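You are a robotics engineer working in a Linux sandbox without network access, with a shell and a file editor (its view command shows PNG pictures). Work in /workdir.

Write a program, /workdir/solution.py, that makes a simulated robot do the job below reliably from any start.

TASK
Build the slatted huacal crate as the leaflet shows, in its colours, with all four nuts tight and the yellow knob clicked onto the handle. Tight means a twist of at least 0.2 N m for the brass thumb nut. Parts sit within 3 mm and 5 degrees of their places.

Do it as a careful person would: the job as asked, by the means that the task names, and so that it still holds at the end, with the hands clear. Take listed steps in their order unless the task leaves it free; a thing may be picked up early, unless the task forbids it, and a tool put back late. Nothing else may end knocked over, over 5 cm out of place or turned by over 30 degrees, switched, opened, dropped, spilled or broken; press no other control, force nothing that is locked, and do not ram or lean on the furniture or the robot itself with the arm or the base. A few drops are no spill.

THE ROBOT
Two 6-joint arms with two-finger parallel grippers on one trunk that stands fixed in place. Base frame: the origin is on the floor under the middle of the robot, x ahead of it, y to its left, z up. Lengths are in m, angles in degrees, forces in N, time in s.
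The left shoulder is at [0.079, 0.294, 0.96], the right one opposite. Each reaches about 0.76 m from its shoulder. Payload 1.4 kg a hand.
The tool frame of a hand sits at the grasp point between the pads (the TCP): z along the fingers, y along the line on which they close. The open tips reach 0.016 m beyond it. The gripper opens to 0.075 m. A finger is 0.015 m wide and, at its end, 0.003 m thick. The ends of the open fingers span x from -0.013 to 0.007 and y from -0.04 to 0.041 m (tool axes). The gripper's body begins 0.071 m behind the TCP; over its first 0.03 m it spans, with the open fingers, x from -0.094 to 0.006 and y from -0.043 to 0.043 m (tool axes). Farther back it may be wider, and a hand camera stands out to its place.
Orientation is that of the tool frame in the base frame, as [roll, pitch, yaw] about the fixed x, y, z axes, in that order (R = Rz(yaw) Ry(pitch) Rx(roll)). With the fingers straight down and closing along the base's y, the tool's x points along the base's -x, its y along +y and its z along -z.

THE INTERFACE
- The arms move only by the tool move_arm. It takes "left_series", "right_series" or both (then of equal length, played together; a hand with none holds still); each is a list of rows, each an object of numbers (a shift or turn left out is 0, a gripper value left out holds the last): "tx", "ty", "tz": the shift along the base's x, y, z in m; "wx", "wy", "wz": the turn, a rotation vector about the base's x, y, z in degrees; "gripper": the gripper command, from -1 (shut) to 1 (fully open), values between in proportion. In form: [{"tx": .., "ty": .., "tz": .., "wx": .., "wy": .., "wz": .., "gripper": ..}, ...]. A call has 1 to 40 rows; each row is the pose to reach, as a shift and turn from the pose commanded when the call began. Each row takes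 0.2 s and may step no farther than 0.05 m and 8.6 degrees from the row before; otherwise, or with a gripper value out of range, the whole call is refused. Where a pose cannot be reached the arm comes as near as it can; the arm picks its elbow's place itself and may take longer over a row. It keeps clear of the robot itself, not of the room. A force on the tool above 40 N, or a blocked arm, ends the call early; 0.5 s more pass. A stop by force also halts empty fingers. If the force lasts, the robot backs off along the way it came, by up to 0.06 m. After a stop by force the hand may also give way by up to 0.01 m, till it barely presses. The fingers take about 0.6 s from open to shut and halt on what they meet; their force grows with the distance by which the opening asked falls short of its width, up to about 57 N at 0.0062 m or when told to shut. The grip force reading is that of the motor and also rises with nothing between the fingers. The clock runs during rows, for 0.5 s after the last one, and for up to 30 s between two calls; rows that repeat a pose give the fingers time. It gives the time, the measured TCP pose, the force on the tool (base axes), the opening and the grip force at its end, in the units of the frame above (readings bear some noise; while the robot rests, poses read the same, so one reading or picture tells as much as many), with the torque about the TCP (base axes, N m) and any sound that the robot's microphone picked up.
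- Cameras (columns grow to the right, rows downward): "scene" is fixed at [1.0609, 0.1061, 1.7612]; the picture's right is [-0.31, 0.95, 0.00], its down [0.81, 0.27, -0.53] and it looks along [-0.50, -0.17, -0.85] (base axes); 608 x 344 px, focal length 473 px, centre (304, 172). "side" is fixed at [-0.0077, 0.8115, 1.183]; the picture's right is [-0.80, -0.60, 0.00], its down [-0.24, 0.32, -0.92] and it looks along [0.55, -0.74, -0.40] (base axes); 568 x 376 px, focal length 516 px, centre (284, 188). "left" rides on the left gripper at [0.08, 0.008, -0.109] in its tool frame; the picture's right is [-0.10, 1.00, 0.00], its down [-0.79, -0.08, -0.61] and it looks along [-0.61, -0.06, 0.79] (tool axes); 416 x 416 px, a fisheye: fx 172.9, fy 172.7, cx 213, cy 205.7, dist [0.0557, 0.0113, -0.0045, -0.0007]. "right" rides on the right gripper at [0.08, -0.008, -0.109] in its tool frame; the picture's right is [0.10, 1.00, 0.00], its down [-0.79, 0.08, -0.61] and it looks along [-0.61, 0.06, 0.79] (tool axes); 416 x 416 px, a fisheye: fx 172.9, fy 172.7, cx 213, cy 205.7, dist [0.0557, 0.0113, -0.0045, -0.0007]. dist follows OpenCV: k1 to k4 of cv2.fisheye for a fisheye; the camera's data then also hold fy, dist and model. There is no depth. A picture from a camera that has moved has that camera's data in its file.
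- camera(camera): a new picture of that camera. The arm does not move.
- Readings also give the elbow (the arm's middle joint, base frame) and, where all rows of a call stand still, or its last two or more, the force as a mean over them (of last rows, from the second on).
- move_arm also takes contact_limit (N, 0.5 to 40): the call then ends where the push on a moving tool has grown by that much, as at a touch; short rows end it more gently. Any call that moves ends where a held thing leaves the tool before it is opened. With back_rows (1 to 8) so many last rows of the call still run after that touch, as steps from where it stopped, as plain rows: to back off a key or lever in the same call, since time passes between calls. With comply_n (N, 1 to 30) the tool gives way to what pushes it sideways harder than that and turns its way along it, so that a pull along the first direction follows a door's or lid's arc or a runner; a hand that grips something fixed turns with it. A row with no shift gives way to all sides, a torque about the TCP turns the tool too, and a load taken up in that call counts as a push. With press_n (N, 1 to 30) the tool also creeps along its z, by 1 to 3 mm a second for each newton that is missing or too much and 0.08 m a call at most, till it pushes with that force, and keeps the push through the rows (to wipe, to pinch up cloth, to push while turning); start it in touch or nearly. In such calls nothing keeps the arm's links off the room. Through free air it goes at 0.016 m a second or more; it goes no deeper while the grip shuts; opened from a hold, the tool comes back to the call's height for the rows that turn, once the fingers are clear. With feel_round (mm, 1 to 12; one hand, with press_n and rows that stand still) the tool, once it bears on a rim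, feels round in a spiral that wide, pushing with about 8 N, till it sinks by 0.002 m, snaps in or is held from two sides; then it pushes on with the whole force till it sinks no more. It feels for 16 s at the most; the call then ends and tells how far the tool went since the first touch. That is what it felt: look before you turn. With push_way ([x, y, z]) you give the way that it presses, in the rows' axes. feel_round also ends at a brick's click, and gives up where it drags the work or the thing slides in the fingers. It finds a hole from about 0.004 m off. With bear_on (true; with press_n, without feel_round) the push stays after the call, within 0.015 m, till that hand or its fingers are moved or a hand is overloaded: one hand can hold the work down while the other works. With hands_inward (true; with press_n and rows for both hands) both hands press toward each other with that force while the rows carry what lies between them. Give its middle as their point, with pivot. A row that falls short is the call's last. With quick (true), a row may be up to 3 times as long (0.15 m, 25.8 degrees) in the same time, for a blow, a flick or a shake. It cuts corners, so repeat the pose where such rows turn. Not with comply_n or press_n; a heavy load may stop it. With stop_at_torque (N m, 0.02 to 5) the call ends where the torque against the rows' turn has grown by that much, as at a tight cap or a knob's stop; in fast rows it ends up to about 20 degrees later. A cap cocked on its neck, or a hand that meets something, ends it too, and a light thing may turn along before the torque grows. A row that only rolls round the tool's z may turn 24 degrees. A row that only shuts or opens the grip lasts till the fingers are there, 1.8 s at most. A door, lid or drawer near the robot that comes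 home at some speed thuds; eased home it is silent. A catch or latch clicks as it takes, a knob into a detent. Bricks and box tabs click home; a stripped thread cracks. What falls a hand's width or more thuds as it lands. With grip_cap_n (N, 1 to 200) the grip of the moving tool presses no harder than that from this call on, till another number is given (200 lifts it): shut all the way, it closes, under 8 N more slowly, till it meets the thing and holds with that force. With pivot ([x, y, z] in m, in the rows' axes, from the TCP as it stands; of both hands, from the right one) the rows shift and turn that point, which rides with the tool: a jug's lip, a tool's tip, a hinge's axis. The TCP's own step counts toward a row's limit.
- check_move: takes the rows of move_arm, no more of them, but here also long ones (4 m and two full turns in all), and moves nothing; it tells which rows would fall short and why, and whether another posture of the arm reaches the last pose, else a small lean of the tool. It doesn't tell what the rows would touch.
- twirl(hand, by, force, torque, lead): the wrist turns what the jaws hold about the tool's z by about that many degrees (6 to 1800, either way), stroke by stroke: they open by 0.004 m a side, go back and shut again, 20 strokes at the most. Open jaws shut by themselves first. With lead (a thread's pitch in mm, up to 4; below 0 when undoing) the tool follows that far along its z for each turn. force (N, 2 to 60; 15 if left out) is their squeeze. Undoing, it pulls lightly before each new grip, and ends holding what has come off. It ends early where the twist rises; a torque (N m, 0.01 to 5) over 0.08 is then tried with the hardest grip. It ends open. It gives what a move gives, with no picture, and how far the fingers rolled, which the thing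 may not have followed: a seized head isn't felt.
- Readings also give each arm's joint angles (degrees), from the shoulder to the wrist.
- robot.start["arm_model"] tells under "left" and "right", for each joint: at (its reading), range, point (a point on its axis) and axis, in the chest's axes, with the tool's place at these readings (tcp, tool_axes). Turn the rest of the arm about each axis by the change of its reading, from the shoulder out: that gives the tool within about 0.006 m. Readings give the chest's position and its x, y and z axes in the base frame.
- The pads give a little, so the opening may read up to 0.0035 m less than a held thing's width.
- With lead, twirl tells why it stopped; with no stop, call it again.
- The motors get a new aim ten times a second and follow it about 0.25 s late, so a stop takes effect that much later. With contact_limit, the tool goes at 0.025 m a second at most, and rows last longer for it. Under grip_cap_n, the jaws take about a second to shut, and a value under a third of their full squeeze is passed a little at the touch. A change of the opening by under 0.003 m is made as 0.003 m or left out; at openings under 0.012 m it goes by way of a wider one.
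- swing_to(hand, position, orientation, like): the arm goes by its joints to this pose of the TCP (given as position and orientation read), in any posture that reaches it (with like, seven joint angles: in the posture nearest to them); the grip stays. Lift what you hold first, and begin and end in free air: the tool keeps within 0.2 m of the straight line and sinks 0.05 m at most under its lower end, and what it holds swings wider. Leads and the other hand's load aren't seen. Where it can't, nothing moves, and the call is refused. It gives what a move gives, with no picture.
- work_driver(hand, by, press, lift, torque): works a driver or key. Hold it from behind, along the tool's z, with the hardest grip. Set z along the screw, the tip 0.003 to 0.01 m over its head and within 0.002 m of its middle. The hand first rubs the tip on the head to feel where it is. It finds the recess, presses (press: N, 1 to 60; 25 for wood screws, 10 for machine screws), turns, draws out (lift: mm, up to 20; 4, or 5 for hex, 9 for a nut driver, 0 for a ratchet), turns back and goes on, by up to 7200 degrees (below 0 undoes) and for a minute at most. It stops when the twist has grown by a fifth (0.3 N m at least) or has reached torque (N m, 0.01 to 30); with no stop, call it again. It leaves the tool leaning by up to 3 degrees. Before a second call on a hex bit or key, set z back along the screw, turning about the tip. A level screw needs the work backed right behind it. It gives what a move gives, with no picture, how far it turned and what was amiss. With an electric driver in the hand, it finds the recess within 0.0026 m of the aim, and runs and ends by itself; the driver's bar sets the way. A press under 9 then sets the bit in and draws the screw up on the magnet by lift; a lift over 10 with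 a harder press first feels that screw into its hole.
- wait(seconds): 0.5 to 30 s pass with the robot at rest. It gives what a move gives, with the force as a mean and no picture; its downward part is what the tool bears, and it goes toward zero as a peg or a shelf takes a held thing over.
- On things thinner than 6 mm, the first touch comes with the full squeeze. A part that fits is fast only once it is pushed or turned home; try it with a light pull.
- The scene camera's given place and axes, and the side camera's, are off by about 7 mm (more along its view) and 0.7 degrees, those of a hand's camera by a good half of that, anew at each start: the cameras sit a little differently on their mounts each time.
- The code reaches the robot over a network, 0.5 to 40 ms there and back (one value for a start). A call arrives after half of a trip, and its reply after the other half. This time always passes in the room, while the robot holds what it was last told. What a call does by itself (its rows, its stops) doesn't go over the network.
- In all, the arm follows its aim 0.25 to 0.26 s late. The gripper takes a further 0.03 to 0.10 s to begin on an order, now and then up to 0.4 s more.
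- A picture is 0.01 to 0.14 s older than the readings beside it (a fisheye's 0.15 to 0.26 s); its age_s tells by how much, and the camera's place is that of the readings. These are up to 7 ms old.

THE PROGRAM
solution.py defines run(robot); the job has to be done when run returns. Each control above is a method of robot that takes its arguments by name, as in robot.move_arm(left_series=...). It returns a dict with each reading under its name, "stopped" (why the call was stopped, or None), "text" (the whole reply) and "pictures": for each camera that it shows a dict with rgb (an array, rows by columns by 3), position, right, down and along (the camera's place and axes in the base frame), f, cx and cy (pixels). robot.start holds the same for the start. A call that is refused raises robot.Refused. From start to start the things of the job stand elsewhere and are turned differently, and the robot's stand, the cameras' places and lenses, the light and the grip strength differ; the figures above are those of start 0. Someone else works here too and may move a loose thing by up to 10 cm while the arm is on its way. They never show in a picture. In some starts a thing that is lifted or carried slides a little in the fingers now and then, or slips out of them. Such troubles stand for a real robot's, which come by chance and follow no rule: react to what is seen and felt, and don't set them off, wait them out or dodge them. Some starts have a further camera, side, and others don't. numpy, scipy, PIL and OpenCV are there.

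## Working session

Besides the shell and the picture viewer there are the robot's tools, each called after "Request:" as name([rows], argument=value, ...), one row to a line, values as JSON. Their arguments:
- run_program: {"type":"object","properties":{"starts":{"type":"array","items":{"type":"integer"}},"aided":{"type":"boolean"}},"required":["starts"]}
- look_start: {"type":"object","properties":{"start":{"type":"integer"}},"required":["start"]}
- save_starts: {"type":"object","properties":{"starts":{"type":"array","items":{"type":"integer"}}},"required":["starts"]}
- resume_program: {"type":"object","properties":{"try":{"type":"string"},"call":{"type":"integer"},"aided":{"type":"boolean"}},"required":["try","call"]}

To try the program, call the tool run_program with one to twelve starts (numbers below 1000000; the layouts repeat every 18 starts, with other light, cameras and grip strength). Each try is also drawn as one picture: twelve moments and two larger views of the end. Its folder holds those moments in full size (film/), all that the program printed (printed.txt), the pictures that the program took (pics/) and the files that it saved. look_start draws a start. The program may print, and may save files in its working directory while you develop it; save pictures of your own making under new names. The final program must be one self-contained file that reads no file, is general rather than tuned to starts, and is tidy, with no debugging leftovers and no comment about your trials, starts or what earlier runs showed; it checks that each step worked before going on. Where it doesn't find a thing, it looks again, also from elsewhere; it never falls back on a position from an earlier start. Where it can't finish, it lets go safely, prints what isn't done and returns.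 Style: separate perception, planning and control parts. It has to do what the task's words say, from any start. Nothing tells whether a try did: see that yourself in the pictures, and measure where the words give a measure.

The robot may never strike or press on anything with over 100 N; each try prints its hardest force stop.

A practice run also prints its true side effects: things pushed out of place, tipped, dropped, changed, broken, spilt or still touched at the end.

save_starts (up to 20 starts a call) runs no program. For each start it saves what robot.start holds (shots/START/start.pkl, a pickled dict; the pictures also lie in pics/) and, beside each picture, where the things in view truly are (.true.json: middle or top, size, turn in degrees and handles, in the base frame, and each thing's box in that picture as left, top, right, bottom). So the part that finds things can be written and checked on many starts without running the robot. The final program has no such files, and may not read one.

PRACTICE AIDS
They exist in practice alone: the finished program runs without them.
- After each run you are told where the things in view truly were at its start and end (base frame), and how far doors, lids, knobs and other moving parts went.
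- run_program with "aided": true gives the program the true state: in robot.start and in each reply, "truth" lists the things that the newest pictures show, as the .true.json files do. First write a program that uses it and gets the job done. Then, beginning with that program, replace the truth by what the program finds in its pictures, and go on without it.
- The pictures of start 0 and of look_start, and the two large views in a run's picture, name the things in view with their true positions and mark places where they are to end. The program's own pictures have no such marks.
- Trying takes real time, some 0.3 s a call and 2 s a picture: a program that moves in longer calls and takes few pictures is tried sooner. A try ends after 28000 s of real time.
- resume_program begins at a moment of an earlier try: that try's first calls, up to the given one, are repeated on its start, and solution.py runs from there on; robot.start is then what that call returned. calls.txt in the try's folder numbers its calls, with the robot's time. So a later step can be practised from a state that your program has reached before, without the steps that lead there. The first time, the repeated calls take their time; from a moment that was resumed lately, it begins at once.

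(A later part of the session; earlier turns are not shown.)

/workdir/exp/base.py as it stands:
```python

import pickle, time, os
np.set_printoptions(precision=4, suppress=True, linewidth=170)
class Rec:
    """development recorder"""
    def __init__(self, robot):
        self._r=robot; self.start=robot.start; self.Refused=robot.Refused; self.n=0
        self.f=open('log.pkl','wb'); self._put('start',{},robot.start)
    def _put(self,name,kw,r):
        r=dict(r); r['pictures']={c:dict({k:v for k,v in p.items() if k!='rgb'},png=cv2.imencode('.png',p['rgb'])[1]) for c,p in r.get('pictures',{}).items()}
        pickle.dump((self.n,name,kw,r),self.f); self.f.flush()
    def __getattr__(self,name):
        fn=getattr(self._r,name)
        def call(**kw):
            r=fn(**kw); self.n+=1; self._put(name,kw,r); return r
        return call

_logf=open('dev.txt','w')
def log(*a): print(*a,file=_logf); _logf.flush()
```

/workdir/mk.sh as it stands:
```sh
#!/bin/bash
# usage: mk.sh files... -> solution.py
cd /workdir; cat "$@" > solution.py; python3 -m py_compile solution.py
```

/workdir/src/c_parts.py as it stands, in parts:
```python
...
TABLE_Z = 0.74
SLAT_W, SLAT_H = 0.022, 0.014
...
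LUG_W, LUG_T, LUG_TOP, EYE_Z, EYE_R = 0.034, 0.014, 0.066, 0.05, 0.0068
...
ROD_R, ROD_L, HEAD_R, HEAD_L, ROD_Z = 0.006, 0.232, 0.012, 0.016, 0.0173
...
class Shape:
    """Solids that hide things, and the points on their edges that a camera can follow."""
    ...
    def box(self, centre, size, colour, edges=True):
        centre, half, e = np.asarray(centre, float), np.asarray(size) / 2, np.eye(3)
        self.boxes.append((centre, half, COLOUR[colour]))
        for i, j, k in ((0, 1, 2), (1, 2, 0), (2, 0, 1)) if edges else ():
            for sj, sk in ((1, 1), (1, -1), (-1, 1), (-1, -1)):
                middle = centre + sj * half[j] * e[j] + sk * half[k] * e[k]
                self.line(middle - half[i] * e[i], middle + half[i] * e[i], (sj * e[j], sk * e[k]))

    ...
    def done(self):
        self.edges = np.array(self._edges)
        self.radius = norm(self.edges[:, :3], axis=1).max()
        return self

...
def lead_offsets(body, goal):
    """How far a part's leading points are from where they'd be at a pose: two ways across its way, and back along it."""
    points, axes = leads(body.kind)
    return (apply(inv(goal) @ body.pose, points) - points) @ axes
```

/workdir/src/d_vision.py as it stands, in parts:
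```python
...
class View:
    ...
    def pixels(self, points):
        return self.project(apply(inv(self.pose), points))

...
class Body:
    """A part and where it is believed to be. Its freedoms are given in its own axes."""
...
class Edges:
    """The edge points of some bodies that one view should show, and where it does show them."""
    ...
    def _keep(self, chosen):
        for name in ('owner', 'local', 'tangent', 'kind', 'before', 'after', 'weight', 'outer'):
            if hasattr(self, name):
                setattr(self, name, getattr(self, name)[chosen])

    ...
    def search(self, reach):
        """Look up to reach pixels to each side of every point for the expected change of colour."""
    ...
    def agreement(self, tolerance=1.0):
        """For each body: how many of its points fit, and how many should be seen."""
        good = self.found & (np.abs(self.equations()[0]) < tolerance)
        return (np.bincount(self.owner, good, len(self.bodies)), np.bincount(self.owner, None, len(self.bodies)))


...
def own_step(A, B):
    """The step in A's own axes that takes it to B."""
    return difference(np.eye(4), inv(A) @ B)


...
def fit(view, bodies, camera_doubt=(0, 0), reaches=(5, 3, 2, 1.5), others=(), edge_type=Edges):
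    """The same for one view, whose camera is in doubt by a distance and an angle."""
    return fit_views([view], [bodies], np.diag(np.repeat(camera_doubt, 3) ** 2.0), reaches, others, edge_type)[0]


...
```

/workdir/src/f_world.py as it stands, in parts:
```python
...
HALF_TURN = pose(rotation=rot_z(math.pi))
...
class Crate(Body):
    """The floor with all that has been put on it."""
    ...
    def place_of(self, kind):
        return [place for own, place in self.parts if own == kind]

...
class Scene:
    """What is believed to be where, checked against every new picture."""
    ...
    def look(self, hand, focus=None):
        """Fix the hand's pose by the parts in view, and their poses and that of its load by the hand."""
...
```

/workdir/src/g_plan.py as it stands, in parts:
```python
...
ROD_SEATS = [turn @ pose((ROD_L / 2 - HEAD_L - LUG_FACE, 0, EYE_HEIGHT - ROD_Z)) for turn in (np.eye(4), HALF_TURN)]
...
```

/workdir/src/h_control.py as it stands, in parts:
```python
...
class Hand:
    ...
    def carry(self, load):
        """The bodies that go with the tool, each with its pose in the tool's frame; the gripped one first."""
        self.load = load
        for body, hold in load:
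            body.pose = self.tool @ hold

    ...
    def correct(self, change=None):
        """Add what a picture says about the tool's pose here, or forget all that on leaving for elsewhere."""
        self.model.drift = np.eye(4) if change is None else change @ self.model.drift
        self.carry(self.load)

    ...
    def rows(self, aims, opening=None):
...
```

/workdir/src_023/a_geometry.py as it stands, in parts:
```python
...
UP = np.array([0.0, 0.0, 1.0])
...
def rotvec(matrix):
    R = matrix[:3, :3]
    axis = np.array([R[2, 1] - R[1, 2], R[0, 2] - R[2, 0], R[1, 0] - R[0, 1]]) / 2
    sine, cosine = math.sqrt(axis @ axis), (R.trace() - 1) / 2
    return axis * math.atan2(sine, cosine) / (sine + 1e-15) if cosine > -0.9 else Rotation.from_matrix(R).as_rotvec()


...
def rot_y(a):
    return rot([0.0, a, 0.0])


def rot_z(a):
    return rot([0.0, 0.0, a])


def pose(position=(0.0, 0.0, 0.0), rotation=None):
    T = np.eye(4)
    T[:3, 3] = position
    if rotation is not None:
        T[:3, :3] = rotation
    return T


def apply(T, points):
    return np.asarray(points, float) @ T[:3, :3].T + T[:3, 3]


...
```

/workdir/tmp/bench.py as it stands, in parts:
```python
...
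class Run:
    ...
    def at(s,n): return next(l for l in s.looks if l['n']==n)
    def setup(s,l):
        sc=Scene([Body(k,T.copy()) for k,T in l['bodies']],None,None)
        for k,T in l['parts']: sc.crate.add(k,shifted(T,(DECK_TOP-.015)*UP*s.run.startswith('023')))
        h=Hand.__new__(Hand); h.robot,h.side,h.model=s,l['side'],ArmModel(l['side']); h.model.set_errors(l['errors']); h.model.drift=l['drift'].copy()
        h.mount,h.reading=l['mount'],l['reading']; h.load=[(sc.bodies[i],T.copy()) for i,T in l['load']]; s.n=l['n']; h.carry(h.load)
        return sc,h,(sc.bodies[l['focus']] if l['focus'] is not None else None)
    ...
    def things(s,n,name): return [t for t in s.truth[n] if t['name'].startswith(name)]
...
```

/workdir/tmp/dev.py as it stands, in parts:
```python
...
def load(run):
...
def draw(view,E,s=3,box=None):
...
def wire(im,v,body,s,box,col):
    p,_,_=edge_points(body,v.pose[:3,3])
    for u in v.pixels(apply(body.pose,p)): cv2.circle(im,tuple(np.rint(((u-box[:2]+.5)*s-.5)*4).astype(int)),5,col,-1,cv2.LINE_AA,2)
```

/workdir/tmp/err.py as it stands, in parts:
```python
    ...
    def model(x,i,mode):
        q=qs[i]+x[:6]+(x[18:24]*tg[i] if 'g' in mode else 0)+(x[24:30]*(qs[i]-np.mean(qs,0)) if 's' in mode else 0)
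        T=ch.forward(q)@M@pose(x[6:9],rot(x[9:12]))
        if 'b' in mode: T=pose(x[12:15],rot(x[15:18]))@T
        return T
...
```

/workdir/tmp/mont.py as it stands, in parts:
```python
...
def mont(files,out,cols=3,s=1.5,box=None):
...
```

View /workdir/tmp/a.png

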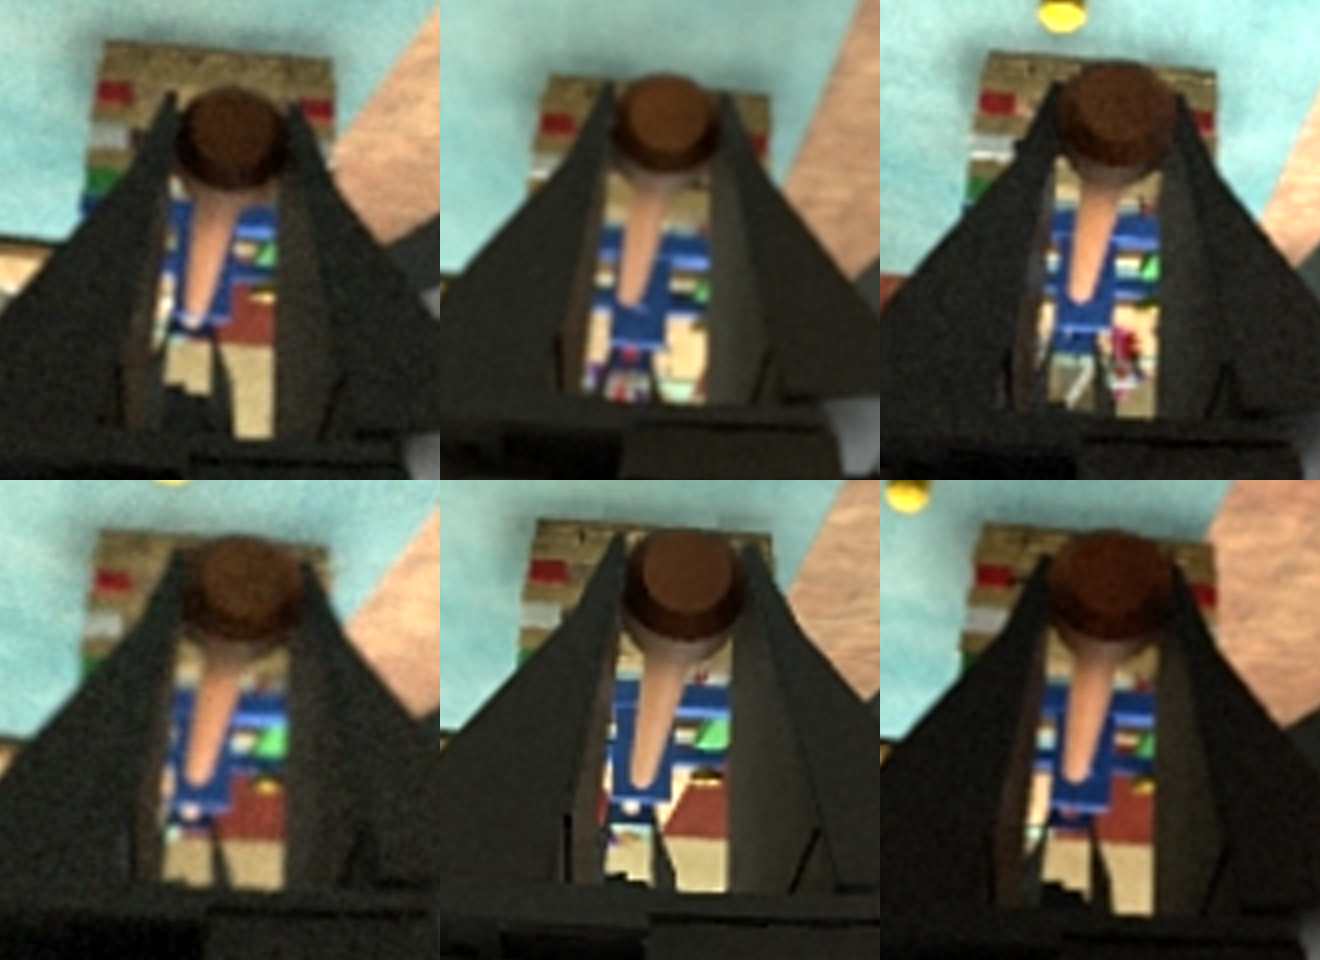

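```bash
cd /workdir; cat > tmp/b6.py <<'E'
exec(open('/workdir/tmp/bench.py').read())
class BlueEdges(Edges):
    def __init__(self, view, bodies, others=()):
        super().__init__(view, bodies, others)
        way = np.sign((self.after - self.before) @ (-0.5, -0.5, 1.0))
        self._keep(self.outer)
        inner = cast_owner = None
def blueness(c): return c@np.array((-.5,-.5,1.))
class Blue(Edges):
    def __init__(self, view, bodies, others=()):
        super().__init__(view, bodies, others)
        self._keep(self.outer)
        self.after = np.outer(np.sign(blueness(self.after - self.before)), (-16, -16, 32)); self.before = 0*self.after; self.weight[:] = 1
fa=Scene._fit_all
def mk(yawd,pos):
    def _fit_all(self, view, bodies, load, focus):
        ms=Body.may_slide
        Crate.may_slide=lambda s,d,a: ms(s,pos,yawd)
        r=fa(self,view,bodies,load,focus); del Crate.may_slide; return r
    return _fit_all
ims=[]
for run,cnt in (('024_start17',4),('024_start2',6),('023_start2',1),('023_start3',5),('023_start5',5),('023_start7',2),('023_start12',3)):
    R=Run(run); ls=[l for l in R.looks if 'insert_rod' in l['chain'] and l['load']][:cnt]; rows={l['n']:[] for l in ls}
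    for name,yawd,pos,lug in (('old',.05,.005,0),('fix',.003,.003,0),('lug',.003,.003,1)):
        Scene._fit_all=mk(yawd,pos); st=None
        for l in ls:
            sc,h,focus=R.setup(l)
            if st: sc.crate.pose=st[1].copy(); h.model.drift=st[2].copy(); h.carry([(h.load[0][0],st[0])])
            v=sc.look(h,focus); rod=h.load[0][0]
            seat=min(ROD_SEATS,key=lambda s:norm(rotvec(inv(sc.crate.pose@s)@rod.pose)))
            note=''
            if lug:
                pl=min(sc.crate.place_of('blue'),key=lambda T:norm((sc.crate.pose@T)[:3,3]-v.pose[:3,3]))
                s=Shape(); s.box((0,0,(SLAT_H+LUG_TOP)/2),(LUG_W,LUG_T,LUG_TOP-SLAT_H),'blue'); b=Body('blue',sc.crate.pose@pl,s.done()); b.doubt=np.array([.004,0,.003,0,0,0]); b0=b.pose.copy()
                b=Body('blue',b0.copy()); b.doubt=np.array([.004,0,.003,0,0,0])
                E=fit(v,[b],(0,0),(4,2.5,1.5,1.5),[rod],Blue); m,n=E.agreement(); d=b.position-b0[:3,3]; note='%d/%d %s'%(m[0],n[0],(own_step(b0,b.pose)[:3]*1e3).round(1))
                h.correct(pose(-d))
                if l in ls[:1]+ls[2:3]: v.rgb=v.rgb*1.5; ims.append(draw(v,E,4,(165,195,245,265)))
            st=(h.hold,sc.crate.pose.copy(),h.model.drift.copy())
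            mine=lead_offsets(rod,sc.crate.pose@seat)[0]-(ROD_L-HEAD_L)*UP
            tr=R.things(l['n'],'wooden')[0]; tc=R.things(l['n'],'huacal')[0]
            C=pose((*tc['centre'][:2],TABLE_Z),rot_z(np.radians(tc['yaw']))); C=C if C[:3,0]@sc.crate.pose[:3,0]>0 else C@HALF_TURN
            Rr=rot_z(np.radians(tr['yaw']-90))@rot_y(np.radians(tr['tilt']-90)); T=pose(tr['centre'],Rr)@pose((0,0,-ROD_Z)); t=Body('rod',T)
            true=lead_offsets(t,C@seat)[0]-(ROD_L-HEAD_L)*UP
            rows[l['n']].append('%s %s %s'%(name,((mine-true)*1e3).round(1),note))
    for n,r in rows.items(): print(run[2:],n,' | '.join(r))
mont(ims,'/workdir/tmp/a.png',5,1)
E
python3 tmp/b6.py 2>&1 | tr -s ' '
```

```text
4_start17 2043 old [ 1.8 -20.9 -6.8] | fix [ 1.8 -22.2 -6.1] | lug [ 0.5 -21.8 -6.1] 13/22 [-0.5 0. 1.3]
4_start17 2046 old [ 3.4 -4. -8.7] | fix [ 3.5 -4.5 -2.2] | lug [ 1.8 -5.3 -2.4] 15/17 [ 0.8 -0. 1.5]
4_start17 2049 old [ 1.8 5.4 -8.5] | fix [ 2.2 4.8 -0.4] | lug [ 0.6 3.7 -0.7] 15/19 [ 1.1 -0. 1.4]
4_start17 2051 old [ 3.6 5.3 -10.6] | fix [ 5. 6.5 -0.1] | lug [ 3. 6.2 -0.5] 15/19 [0.2 0. 1.7]
4_start2 1549 old [ 0.1 22.4 -4.4] | fix [-0.6 22.1 -6.9] | lug [ 0.2 23.3 -6.9] 10/16 [-1.3 0. -0.9]
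4_start2 1552 old [ 1.5 4. -1.1] | fix [ 0.7 3.5 -2.9] | lug [ 0. 4.7 -2.3] 7/16 [-1.1 0. 1. ]
4_start2 1555 old [ 2.7 6.6 -0. ] | fix [ 2.1 6.3 -0.8] | lug [ 1.1 6.7 -0.9] 10/15 [-0.5 -0. 0.9]
4_start2 1558 old [5. 8.9 0.1] | fix [ 4.5 8.7 -0.4] | lug [ 4.2 7.8 -0.6] 11/16 [ 0.8 -0. 0.3]
4_start2 1561 old [ 5.2 12.3 -0.5] | fix [ 4.8 12.1 -0.8] | lug [ 4. 11.7 -1. ] 10/16 [0.4 0. 0.7]
4_start2 1563 old [ 5.6 12.4 -1. ] | fix [ 5.3 12.2 -1.2] | lug [ 4.4 10.9 -1.5] 8/14 [1.2 0. 0.8]
3_start2 1635 old [ 3.6 0.3 -3.5] | fix [ 2.1 -1.9 -4.7] | lug [ 0.2 -1.9 -4.7] 14/16 [-0.1 0. 1.9]
3_start3 1547 old [ 1.7 4.4 -2.9] | fix [ 1.6 3.8 -2.8] | lug [ 0.8 4. -2.8] 12/17 [-0.2 -0. 0.7]
3_start3 1550 old [ 1. 6.6 -2.7] | fix [ 0.7 6.5 -3.1] | lug [ 0.1 6.7 -3.3] 14/21 [-0.1 -0. 0.6]
3_start3 1553 old [ 1.8 3.2 -2.6] | fix [ 1.5 3. -2.5] | lug [ 1. 3.3 -2.7] 17/23 [-0.3 0. 0.4]
3_start3 1556 old [ 1.9 0.8 -1.4] | fix [ 1.4 0.7 -2. ] | lug [ 1.2 0.3 -2.1] 18/24 [0.4 0. 0.2]
3_start3 1559 old [ 1.4 -0.1 -1.1] | fix [ 1.2 -0.1 -1.3] | lug [ 0.9 -0.1 -1.3] 18/26 [-0.1 -0. 0.3]
3_start5 1444 old [-0.3 -0.6 -6.9] | fix [-0.6 -0.9 -7.7] | lug [-1.8 -0.2 -7.7] 14/18 [-0.7 0. 1.2]
3_start5 1447 old [-0.1 5.3 -3.4] | fix [-1.1 4.7 -5.4] | lug [-2.3 5.1 -6.1] 14/17 [-0.4 0. 0.8]
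3_start5 1450 old [ 1.4 9.2 -3.3] | fix [ 0.3 8.7 -5.1] | lug [-0.4 7.8 -5.8] 13/16 [0.9 0. 0.1]
3_start5 1453 old [ 2.4 8.2 -2.6] | fix [ 1.5 7.8 -4.3] | lug [ 1.4 7.2 -4.9] 13/18 [ 0.5 -0. -0.2]
3_start5 1455 old [ 2.5 9.3 -1.6] | fix [ 2. 9. -2.4] | lug [ 0.4 8.4 -2.7] 13/16 [0.6 0. 1.4]
3_start7 1525 old [ -0.2 -13.3 -2.7] | fix [ -0.4 -13.6 -3.4] | lug [ -1.6 -13.2 -3.4] 12/17 [-0.5 -0. 1.2]
3_start7 1528 old [ 1. -5.2 -1. ] | fix [ 0.7 -5.4 -1.6] | lug [ 0.5 -6.1 -1.7] 12/15 [ 0.7 -0. 0.1]
3_start12 1453 old [ 3.2 0.7 -1.8] | fix [ 2.9 0.5 -2.8] | lug [ 0.7 0.1 -2.8] 21/26 [ 0.4 -0. 2.2]
3_start12 1456 old [ 3.1 1.1 -1. ] | fix [ 2.7 0.6 -1.5] | lug [ 1.3 0.2 -2.3] 19/28 [0.2 0. 1. ]
3_start12 1459 old [ 3.3 2.7 -0.1] | fix [3.1 2.5 0.1] | lug [ 3.3 2.1 -0.5] 18/21 [ 0.4 -0. -0.6]
```

```bash
cd /workdir; cat > tmp/b7.py <<'E'
exec(open('/workdir/tmp/bench.py').read())
ims=[]
for run,n in (('024_start17',2046),('024_start17',2049),('024_start17',2051),('024_start2',1552),('024_start2',1555),('024_start2',1558),('024_start2',1561),('023_start12',1459)):
    R=Run(run); l=R.at(n); sc,h,focus=R.setup(l); v=sc.look(h,focus); rod=h.load[0][0]
    c=v.pixels(apply(rod.pose,(ROD_L/2,0,ROD_Z))); box=np.rint(np.r_[c-(18,20),c+(18,14)])
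    E=Edges(v,[rod],[sc.crate]); E.search(1.5); v.rgb=v.rgb*1.5; im=draw(v,E,10,box)
    pl=min(sc.crate.place_of('blue'),key=lambda T:norm((sc.crate.pose@T)[:3,3]-v.pose[:3,3])); wire(im,v,Body('blue',sc.crate.pose@pl),10,box,(0,255,0))
    cv2.putText(im,run[2:]+'@%d'%n,(3,14),0,.5,(0,255,255),1); ims.append(im)
    print(n,[(t['centre'],t['tilt']) for t in R.things(n,'wooden')],apply(rod.pose,(0,0,ROD_Z))[2].round(4),np.degrees(rod.pose[2,0]).round(1))
mont(ims,'/workdir/tmp/a.png',4,1)
E
python3 tmp/b7.py
```

```text
2046 [([0.372, -0.21, 0.888], 90)] 0.89 0.7
2049 [([0.378, -0.208, 0.888], 90)] 0.8897 0.0
2051 [([0.377, -0.195, 0.885], 91)] 0.8871 -0.2
1552 [([0.345, -0.206, 0.89], 90)] 0.891 0.3
1555 [([0.347, -0.201, 0.89], 90)] 0.8918 0.4
1558 [([0.348, -0.198, 0.89], 91)] 0.8921 0.4
1561 [([0.347, -0.198, 0.886], 91)] 0.889 0.1
1459 [([0.371, -0.197, 0.888], 90)] 0.8905 0.1
```

```bash
cd /workdir; ls; wc -l src/*.py; cat bld.sh; cat exp/e13.py; ls runs 2>/dev/null | tail -20
```

```text
__pycache__
bench
bld.sh
exp
mk.sh
pics
runs
shots
solution.py
src
src_023
start0
tmp
tools_view.py
   102 src/a_geometry.py
    97 src/b_kinematics.py
   163 src/c_parts.py
   350 src/d_vision.py
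   203 src/e_detect.py
   293 src/f_world.py
   446 src/g_plan.py
   157 src/h_control.py
   485 src/i_skills.py
   303 src/j_job.py
  2599 total
#!/bin/bash
cd /workdir; ./mk.sh src/[a-j]_*.py exp/base.py exp/run2.py exp/${1:-e13}.py
MOST_SETBACKS=4; MAXCALLS=2300; RESUME=None
014_start9
015_start9
016_start9
017_start9
018_start9
019_start9
020_start9
021_start9
022_start9
023_start10
023_start12
023_start13
023_start16
023_start17
023_start2
023_start3
023_start5
023_start7
024_start17
024_start2
```

```bash
cd /workdir; cat src/j_job.py
```

```text
# --------------------------------------------------------------------------------------
# The job
# --------------------------------------------------------------------------------------

MOST_STEPS, MOST_SETBACKS = 150, 9


def take_shots(hands, poses):
    shots = []
    for hand in hands:
        for spec in poses:
            T = mirrored(hand, *spec)
            hand.follow([*hand.model.swing(hand.tool, T, 0.04), T], opening=0)
            shots.append(Shot(hand))
    return shots


def map_shots(hands, shots):
    """Calibrate both arms by the survey shots; returns the parts that they show."""
    rough = [(shot, slats) for shot in shots for slats in [rough_slats(shot.view)] if slats]
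    Calibration(hands, [shot for shot, _ in rough]).by_edges([slats for _, slats in rough], (7, 6, 4, 3, 2, 1.5))
    calibration = Calibration(hands, shots)
    for shot, T in zip(shots, calibration.cameras(calibration.errors)):
        shot.view.pose = T
        shot.found = find(shot.view, KIT)
    for gate in (0, 0.02, 0.01):
        calibration.by_pairs(gate)
    bodies = [body.may_slide(0.01, 0.05) for body in merge_findings(shots)]
    calibration.by_edges([[b for b in bodies if norm(b.position - shot.view.pose[:3, 3]) < 0.5] for shot in shots], (6, 4, 3, 2, 1.5))
    return bodies


def survey(hands):
    """Look over the table from above, and from more places if the floor doesn't show."""
    shots = []
    for poses in (SURVEY, SECOND_SURVEY + (PARK,)):
        shots += take_shots(hands, poses)
        bodies = map_shots(hands, shots)
        if any(body.kind == 'floor' for body in bodies):
            return Scene(bodies, *table_maps([shot.view for shot in shots], bodies))
    return None


def area_of(states, outline, margin):
    area = np.zeros(MAP_SIZE, np.uint8)
    for points in placed(np.asarray(states), outline):
        cv2.fillConvexPoly(area, cv2.convexHull(np.column_stack(cells(points)[::-1]).astype(np.int32)), 1)
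    return cv2.dilate(area, disc(margin)) > 0


class Job:
    """Decides on the next step from what is known to be done."""

    def __init__(self, hands, scene):
        self.hands, self.scene, self.worker = hands, scene, Worker(hands, scene)
        near_edge = MAP_CORNER[0] + MAP_CELL * scene.table[:, cells((0, 0))[1]].argmax()
        self.station = np.array([max(0.37, near_edge + 0.08), 0.035, math.pi / 2])
        self.tight, self.rest_home, self.setbacks = set(), None, 0

    def usual_takers(self, body):
        grasps = GRASPS[body.kind]
        if body.kind == 'rod':
            return [(hand, grasps.poses[g], grasps.widths[g]) for _, hand, g, _ in self.rod_options(pose_of(self.station))]
        return [(hand, grasps.poses[g], grasps.widths[g]) for hand in self.hands for g in np.argsort(grasps.costs)[:4]]

    def shift(self, body, wanted, reserved, later=None):
        """Move a part to a better spot, the rod together with its rest; False if there is no way to."""
        for rest in [rest for rest in self.scene.of_kind('rest') if lies_on(body, rest)]:
            body, wanted = rest, [(hand, inv(rest.pose) @ body.pose @ T, width) for hand, T, width in wanted]
        if body.kind == 'rest' and self.rest_home is None:
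            self.rest_home = body.pose.copy()
        relay = plan_relay(self.scene, self.hands, body, wanted, reserved, later)
        if relay:
            hand, grasp, spot = relay
            self.worker.pick(hand, body, grasp)
            self.worker.put(hand, pose(spot[:3, 3], (spot @ GRASPS[body.kind].poses[grasp] @ hand.hold)[:3, :3]))
            return True
        drag = plan_finger_drag(self.scene, self.hands, body) if body.kind in LAYERS else None
        if drag:
            self.worker.drag(drag[0], body, *drag[1:])
        return bool(drag)

    def put_down(self, hand):
        """Put what a hand holds on the nearest free spot."""
        load = [body for body, _ in hand.load]
        reserved = area_of([state_of(self.scene.crate.pose), self.station], DECK_OUTLINE, 0.02)
        spots = free_spots(self.scene, load[0], load, reserved)
        spots[:, 2, 3] += max(0.0, 0.002 - apply(inv(hand.hold), TIP_CORNERS)[:, 2].min())
        poses = spots @ inv(hand.hold)
        costs = reach_costs(hand.model, poses) + 5 * norm(poses[:, :3, 3] - hand.tool[:3, 3], axis=1)
        best = np.argsort(costs)[:300]
        costs = costs[best] + grasp_costs(hand.model, Room(self.scene, load), poses[best], np.full(len(best), hand.opening + 0.002))
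        if not np.isfinite(costs).any():
            raise Setback('there is no room to put a part down')
        self.worker.put(hand, spots[best[costs.argmin()]])

    def bring_floor(self):
        """Clear one part out of the floor's way, or pull the floor nearer to its station. False once it is there."""
        scene, state = self.scene, state_of(self.scene.crate.pose)
        pull, passed = None, [state]
        if station_miss(state, self.station) > 1:
            for strokes in plan_floor_strokes(scene, self.hands, self.station)[:40]:
                pull = plan_post_pull(scene, self.hands, *strokes[0])
                if pull:
                    passed = np.vstack([states for _, _, states in strokes])
                    break
            else:
                raise Setback('the floor is out of reach')
        around = area_of([self.station], DECK_OUTLINE, 0.02)
        in_the_way = around | area_of(passed, DECK_OUTLINE, 0.003)
        reserved = area_of(np.vstack([passed, np.linspace(state, self.station, 8)]), DECK_OUTLINE, 0.045)
        later = later_room(scene, pose_of(self.station))
        blockers = [b for b in scene.loose if in_the_way[cells(apply(b.pose, b.shape.edges[:, :3]))].any()
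                    or not pull and b.kind != 'rest' and norm(b.position[:2] - self.station[:2]) < 0.22 and boxed_in(self.hands, later, b)]
        blockers = [next((rod for rod in scene.of_kind('rod') if lies_on(rod, b)), b) for b in blockers]
        for body in sorted(dict.fromkeys(blockers), key=lambda b: (b.kind != 'rod', b.position[0])):
            if self.shift(body, self.usual_takers(body), reserved, later):
                return True
            log('  cannot shift', body.kind)  # dev
        if pull:
            self.worker.pull_floor(*pull, np.r_[strokes[0][1], 0], strokes[0][2][-1])
        return bool(pull)

    def fetch(self, kind, options):
        """Pick up a part for the cheapest of the options (cost, hand, grasp, place) and return hand and place.

        Where none can be had so, bring one nearer and return None."""
        scene, grasps = self.scene, GRASPS[kind]
        for hand in [hand for hand in self.hands if hand.load]:
            fitting = [o for o in options if hand.load[0][0].kind == kind and o[1] is hand and o[2] == hand.grasp]
            if fitting and (self.setbacks % 3 or kind == 'rod'):
                return hand, min(fitting, key=lambda o: o[0])[3]
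            return self.put_down(hand)
        if not scene.of_kind(kind):
            self.worker.look_round(kind)
        bodies = scene.of_kind(kind)
        if not bodies or not options:
            raise Setback(f'there is no {kind} part to be had')
        costs = {(hand, body): pick_costs(hand, scene, body) for hand in self.hands for body in bodies}
        _, body, (_, hand, grasp, place) = min(((o[0] + costs[o[1], b][o[2]], b, o) for o in options for b in bodies), key=lambda c: c[0])
        if np.isfinite(costs[hand, body][grasp]):
            self.worker.pick(hand, body, grasp)
            return hand, place
        best = sorted(options, key=lambda o: o[0] + grasps.costs[o[2]])
        wanted = [(h, grasps.poses[g], grasps.widths[g]) for hand in self.hands for _, h, g, _ in [o for o in best if o[1] is hand][:6]]
        reserved = area_of([state_of(scene.crate.pose)], DECK_OUTLINE, 0.02)
        for body in sorted(bodies, key=lambda b: min(hand.model.distance(b.position) for hand in self.hands)):
            if self.shift(body, wanted, reserved):
                return None
        raise Setback(f'no {kind} part is within reach')

    def add_slat(self, kind, places):
        crate, grasps, room = self.scene.crate, GRASPS[kind], Room(self.scene)
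        options = [(lowest_release(hand.model, room, crate.pose @ place, grasps.poses[g], grasps.widths[g])[1], hand, g, place)
                   for hand in self.hands for place in places for g in np.flatnonzero(grasps.costs < 0.8)]
        taken = self.fetch(kind, [option for option in options if np.isfinite(option[0])])
        if taken:
            self.worker.thread(*taken)

    def add_nut(self, seats):
        crate, grasps, options = self.scene.crate, GRASPS['nut'], []
        for hand, seat, (first, lean) in itertools.product(self.hands, seats, enumerate(LEANS)):
            stroke = len(plan_stroke(hand.model, crate, seat, grasps.poses[first])) if 18 <= lean <= 39 else 0
            if stroke >= 22:
                options += [(20 / stroke, hand, g, seat) for g in range(first, len(grasps.costs), len(LEANS))]
        taken = self.fetch('nut', options)
        if taken:
            self.worker.start_nut(*taken)

    def turner(self, seat):
        """The hand that best turns the nut at this seat."""
        crate = self.scene.crate
        return max(self.hands, key=lambda hand: len(plan_stroke(hand.model, crate, seat, NUT_GRIP))
                   - 100 * hand.model.distance(apply(crate.pose, seat[:3, 3])))

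    def tighten_nuts(self, numbers):
        hand = self.turner(NUT_SEATS[numbers[0]])
        helper = self.worker.other(hand)
        self.worker.hold_crate(helper)
        for number in [n for n in numbers if self.turner(NUT_SEATS[n]) is hand]:
            if self.worker.tighten(hand, NUT_SEATS[number], helper):
                self.tight.add(number)
            else:
                self.scene.crate.take_off(NUT_SEATS[number], 0.01)
                self.scene.crate.add('nut', STARTED_NUTS[number])
        self.worker.release_crate(helper)

    def rod_options(self, crate_pose):
        """The hand leans so far that its camera sees the rod's tip between the fingers."""
        grasps = GRASPS['rod']
        options = [(sliding_cost(hand.model, crate_pose @ seat, 'rod', inv(T), ROD_L + 0.01), hand, g, seat)
                   for hand in self.hands for seat in ROD_SEATS for g, T in enumerate(grasps.poses)
                   if LEANS[g] > 30 and (crate_pose @ seat)[1, 0] * hand.model.sign < 0]
        return [option for option in options if np.isfinite(option[0])]

    def add_rod(self):
        taken = self.fetch('rod', self.rod_options(self.scene.crate.pose))
        if taken:
            self.worker.insert_rod(*taken)

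    def add_knob(self, rod_seat):
        crate, grasps = self.scene.crate, GRASPS['knob']
        hand = next(hand for hand in self.hands if (crate.pose @ rod_seat)[1, 0] * hand.model.sign > 0)
        options = [(sliding_cost(hand.model, crate.pose @ rod_seat @ KNOB_SEAT, 'knob', round_hold(T), SPIGOT + 0.03), hand, g, rod_seat)
                   for g, T in enumerate(grasps.poses) if round_hold(T)[2, 0] < -0.3]
        taken = self.fetch('knob', [option for option in options if np.isfinite(option[0])])
        if taken:
            self.worker.click_on(*taken)

    def rest_is_home(self):
        return self.rest_home is None or any(norm(difference(rest.pose, self.rest_home) * np.repeat([1, 0.1], 3)) < 0.025
                                             for rest in self.scene.of_kind('rest'))

    def return_rest(self):
        """The rod's rest goes back to where it stood; the crate makes room for it first."""
        scene, grasps, home = self.scene, GRASPS['rest'], self.rest_home
        place, outline = [state_of(home)], rim(REST_L / 2, REST_W / 2)
        if area_of(place, outline, 0.035)[cells(apply(scene.crate.pose, DECK_OUTLINE))].any():
            return self.worker.move_crate(*plan_crate_move(scene, self.hands, area_of(place, outline, 0.055)))
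        room = Room(scene, scene.of_kind('rest'))
        options = [(cost, hand, g, home) for hand in self.hands
                   for g, cost in enumerate(grasp_costs(hand.model, room, home @ grasps.poses, grasps.widths)) if np.isfinite(cost)]
        taken = self.fetch('rest', options)
        if taken:
            self.worker.put(*taken)

    def tasks(self):
        """What is left to do, in the leaflet's order: a name and an action that brings it a step further."""
        crate = self.scene.crate
        for layer, kind in enumerate(LAYERS):
            places = crate.free(slat_places(layer))
            if places:
                yield f'layer {layer + 1} of the slats', functools.partial(self.add_slat, kind, places + [T @ HALF_TURN for T in places])
        for seat, started in zip(NUT_SEATS, STARTED_NUTS):
            if not crate.free([started]):
                yield 'running a nut down', functools.partial(self.worker.run_down, self.turner(seat), seat)
        if crate.free(NUT_SEATS):
            yield 'setting the nuts on', functools.partial(self.add_nut, crate.free(NUT_SEATS))
        if len(self.tight) < len(POSTS):
            yield 'tightening the nuts', functools.partial(self.tighten_nuts, sorted(set(range(len(POSTS))) - self.tight))
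        if not crate.place_of('rod'):
            yield 'the handle rod', self.add_rod
        if not crate.place_of('knob'):
            yield 'the knob', lambda: self.add_knob(crate.place_of('rod')[0])
        if not self.rest_is_home():
            yield "putting the rod's rest back", self.return_rest

    def step(self):
        """Do the next thing that the job needs. False when nothing is left."""
        if not (self.scene.crate.parts or any(hand.load for hand in self.hands)) and self.bring_floor():
            return True
        for _, action in self.tasks():
            action()
            return True
        return False

    def work(self, refusal):
        """Go on step by step till all is done, or till setbacks leave no hope of getting further."""
        for _ in range(MOST_STEPS):
            before = len(self.scene.crate.parts), len(self.tight)
            try:
                if not self.step():
                    return
            except (Setback, refusal) as setback:
                print(f'Setback: {setback}')
                log('SETBACK', self.hands[0].robot.n, setback)  # dev
                self.setbacks += 1
                for hand in sorted(self.hands, key=lambda hand: not hand.load):
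                    with contextlib.suppress(Setback, refusal):
                        self.worker.back_off(hand)
            if (len(self.scene.crate.parts), len(self.tight)) > before:
                self.setbacks = 0
            if self.setbacks >= MOST_SETBACKS:
                return

    def finish(self, refusal):
        """Put down what is still held, and take the hands clear."""
        for hand in sorted(self.hands, key=lambda hand: not hand.load):
            with contextlib.suppress(Setback, refusal):
                if hand.load:
                    self.put_down(hand)
            with contextlib.suppress(Setback, refusal):
                if hand.load:
                    self.worker.let_go(hand)
                    self.worker.withdraw(hand)
                self.worker.park(hand)


def run(robot):
    hands = [Hand(robot, side) for side in ('left', 'right')]
    scene = survey(hands)
    if scene is None:
        print("Nothing is done: the crate's floor was not found.")
        return
    job = Job(hands, scene)
    try:
        job.work(robot.Refused)
    finally:
        job.finish(robot.Refused)
    left = list(dict.fromkeys(name for name, _ in job.tasks()))
    print(f"Not done: {', '.join(left)}." if left else 'The crate is built.')
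```

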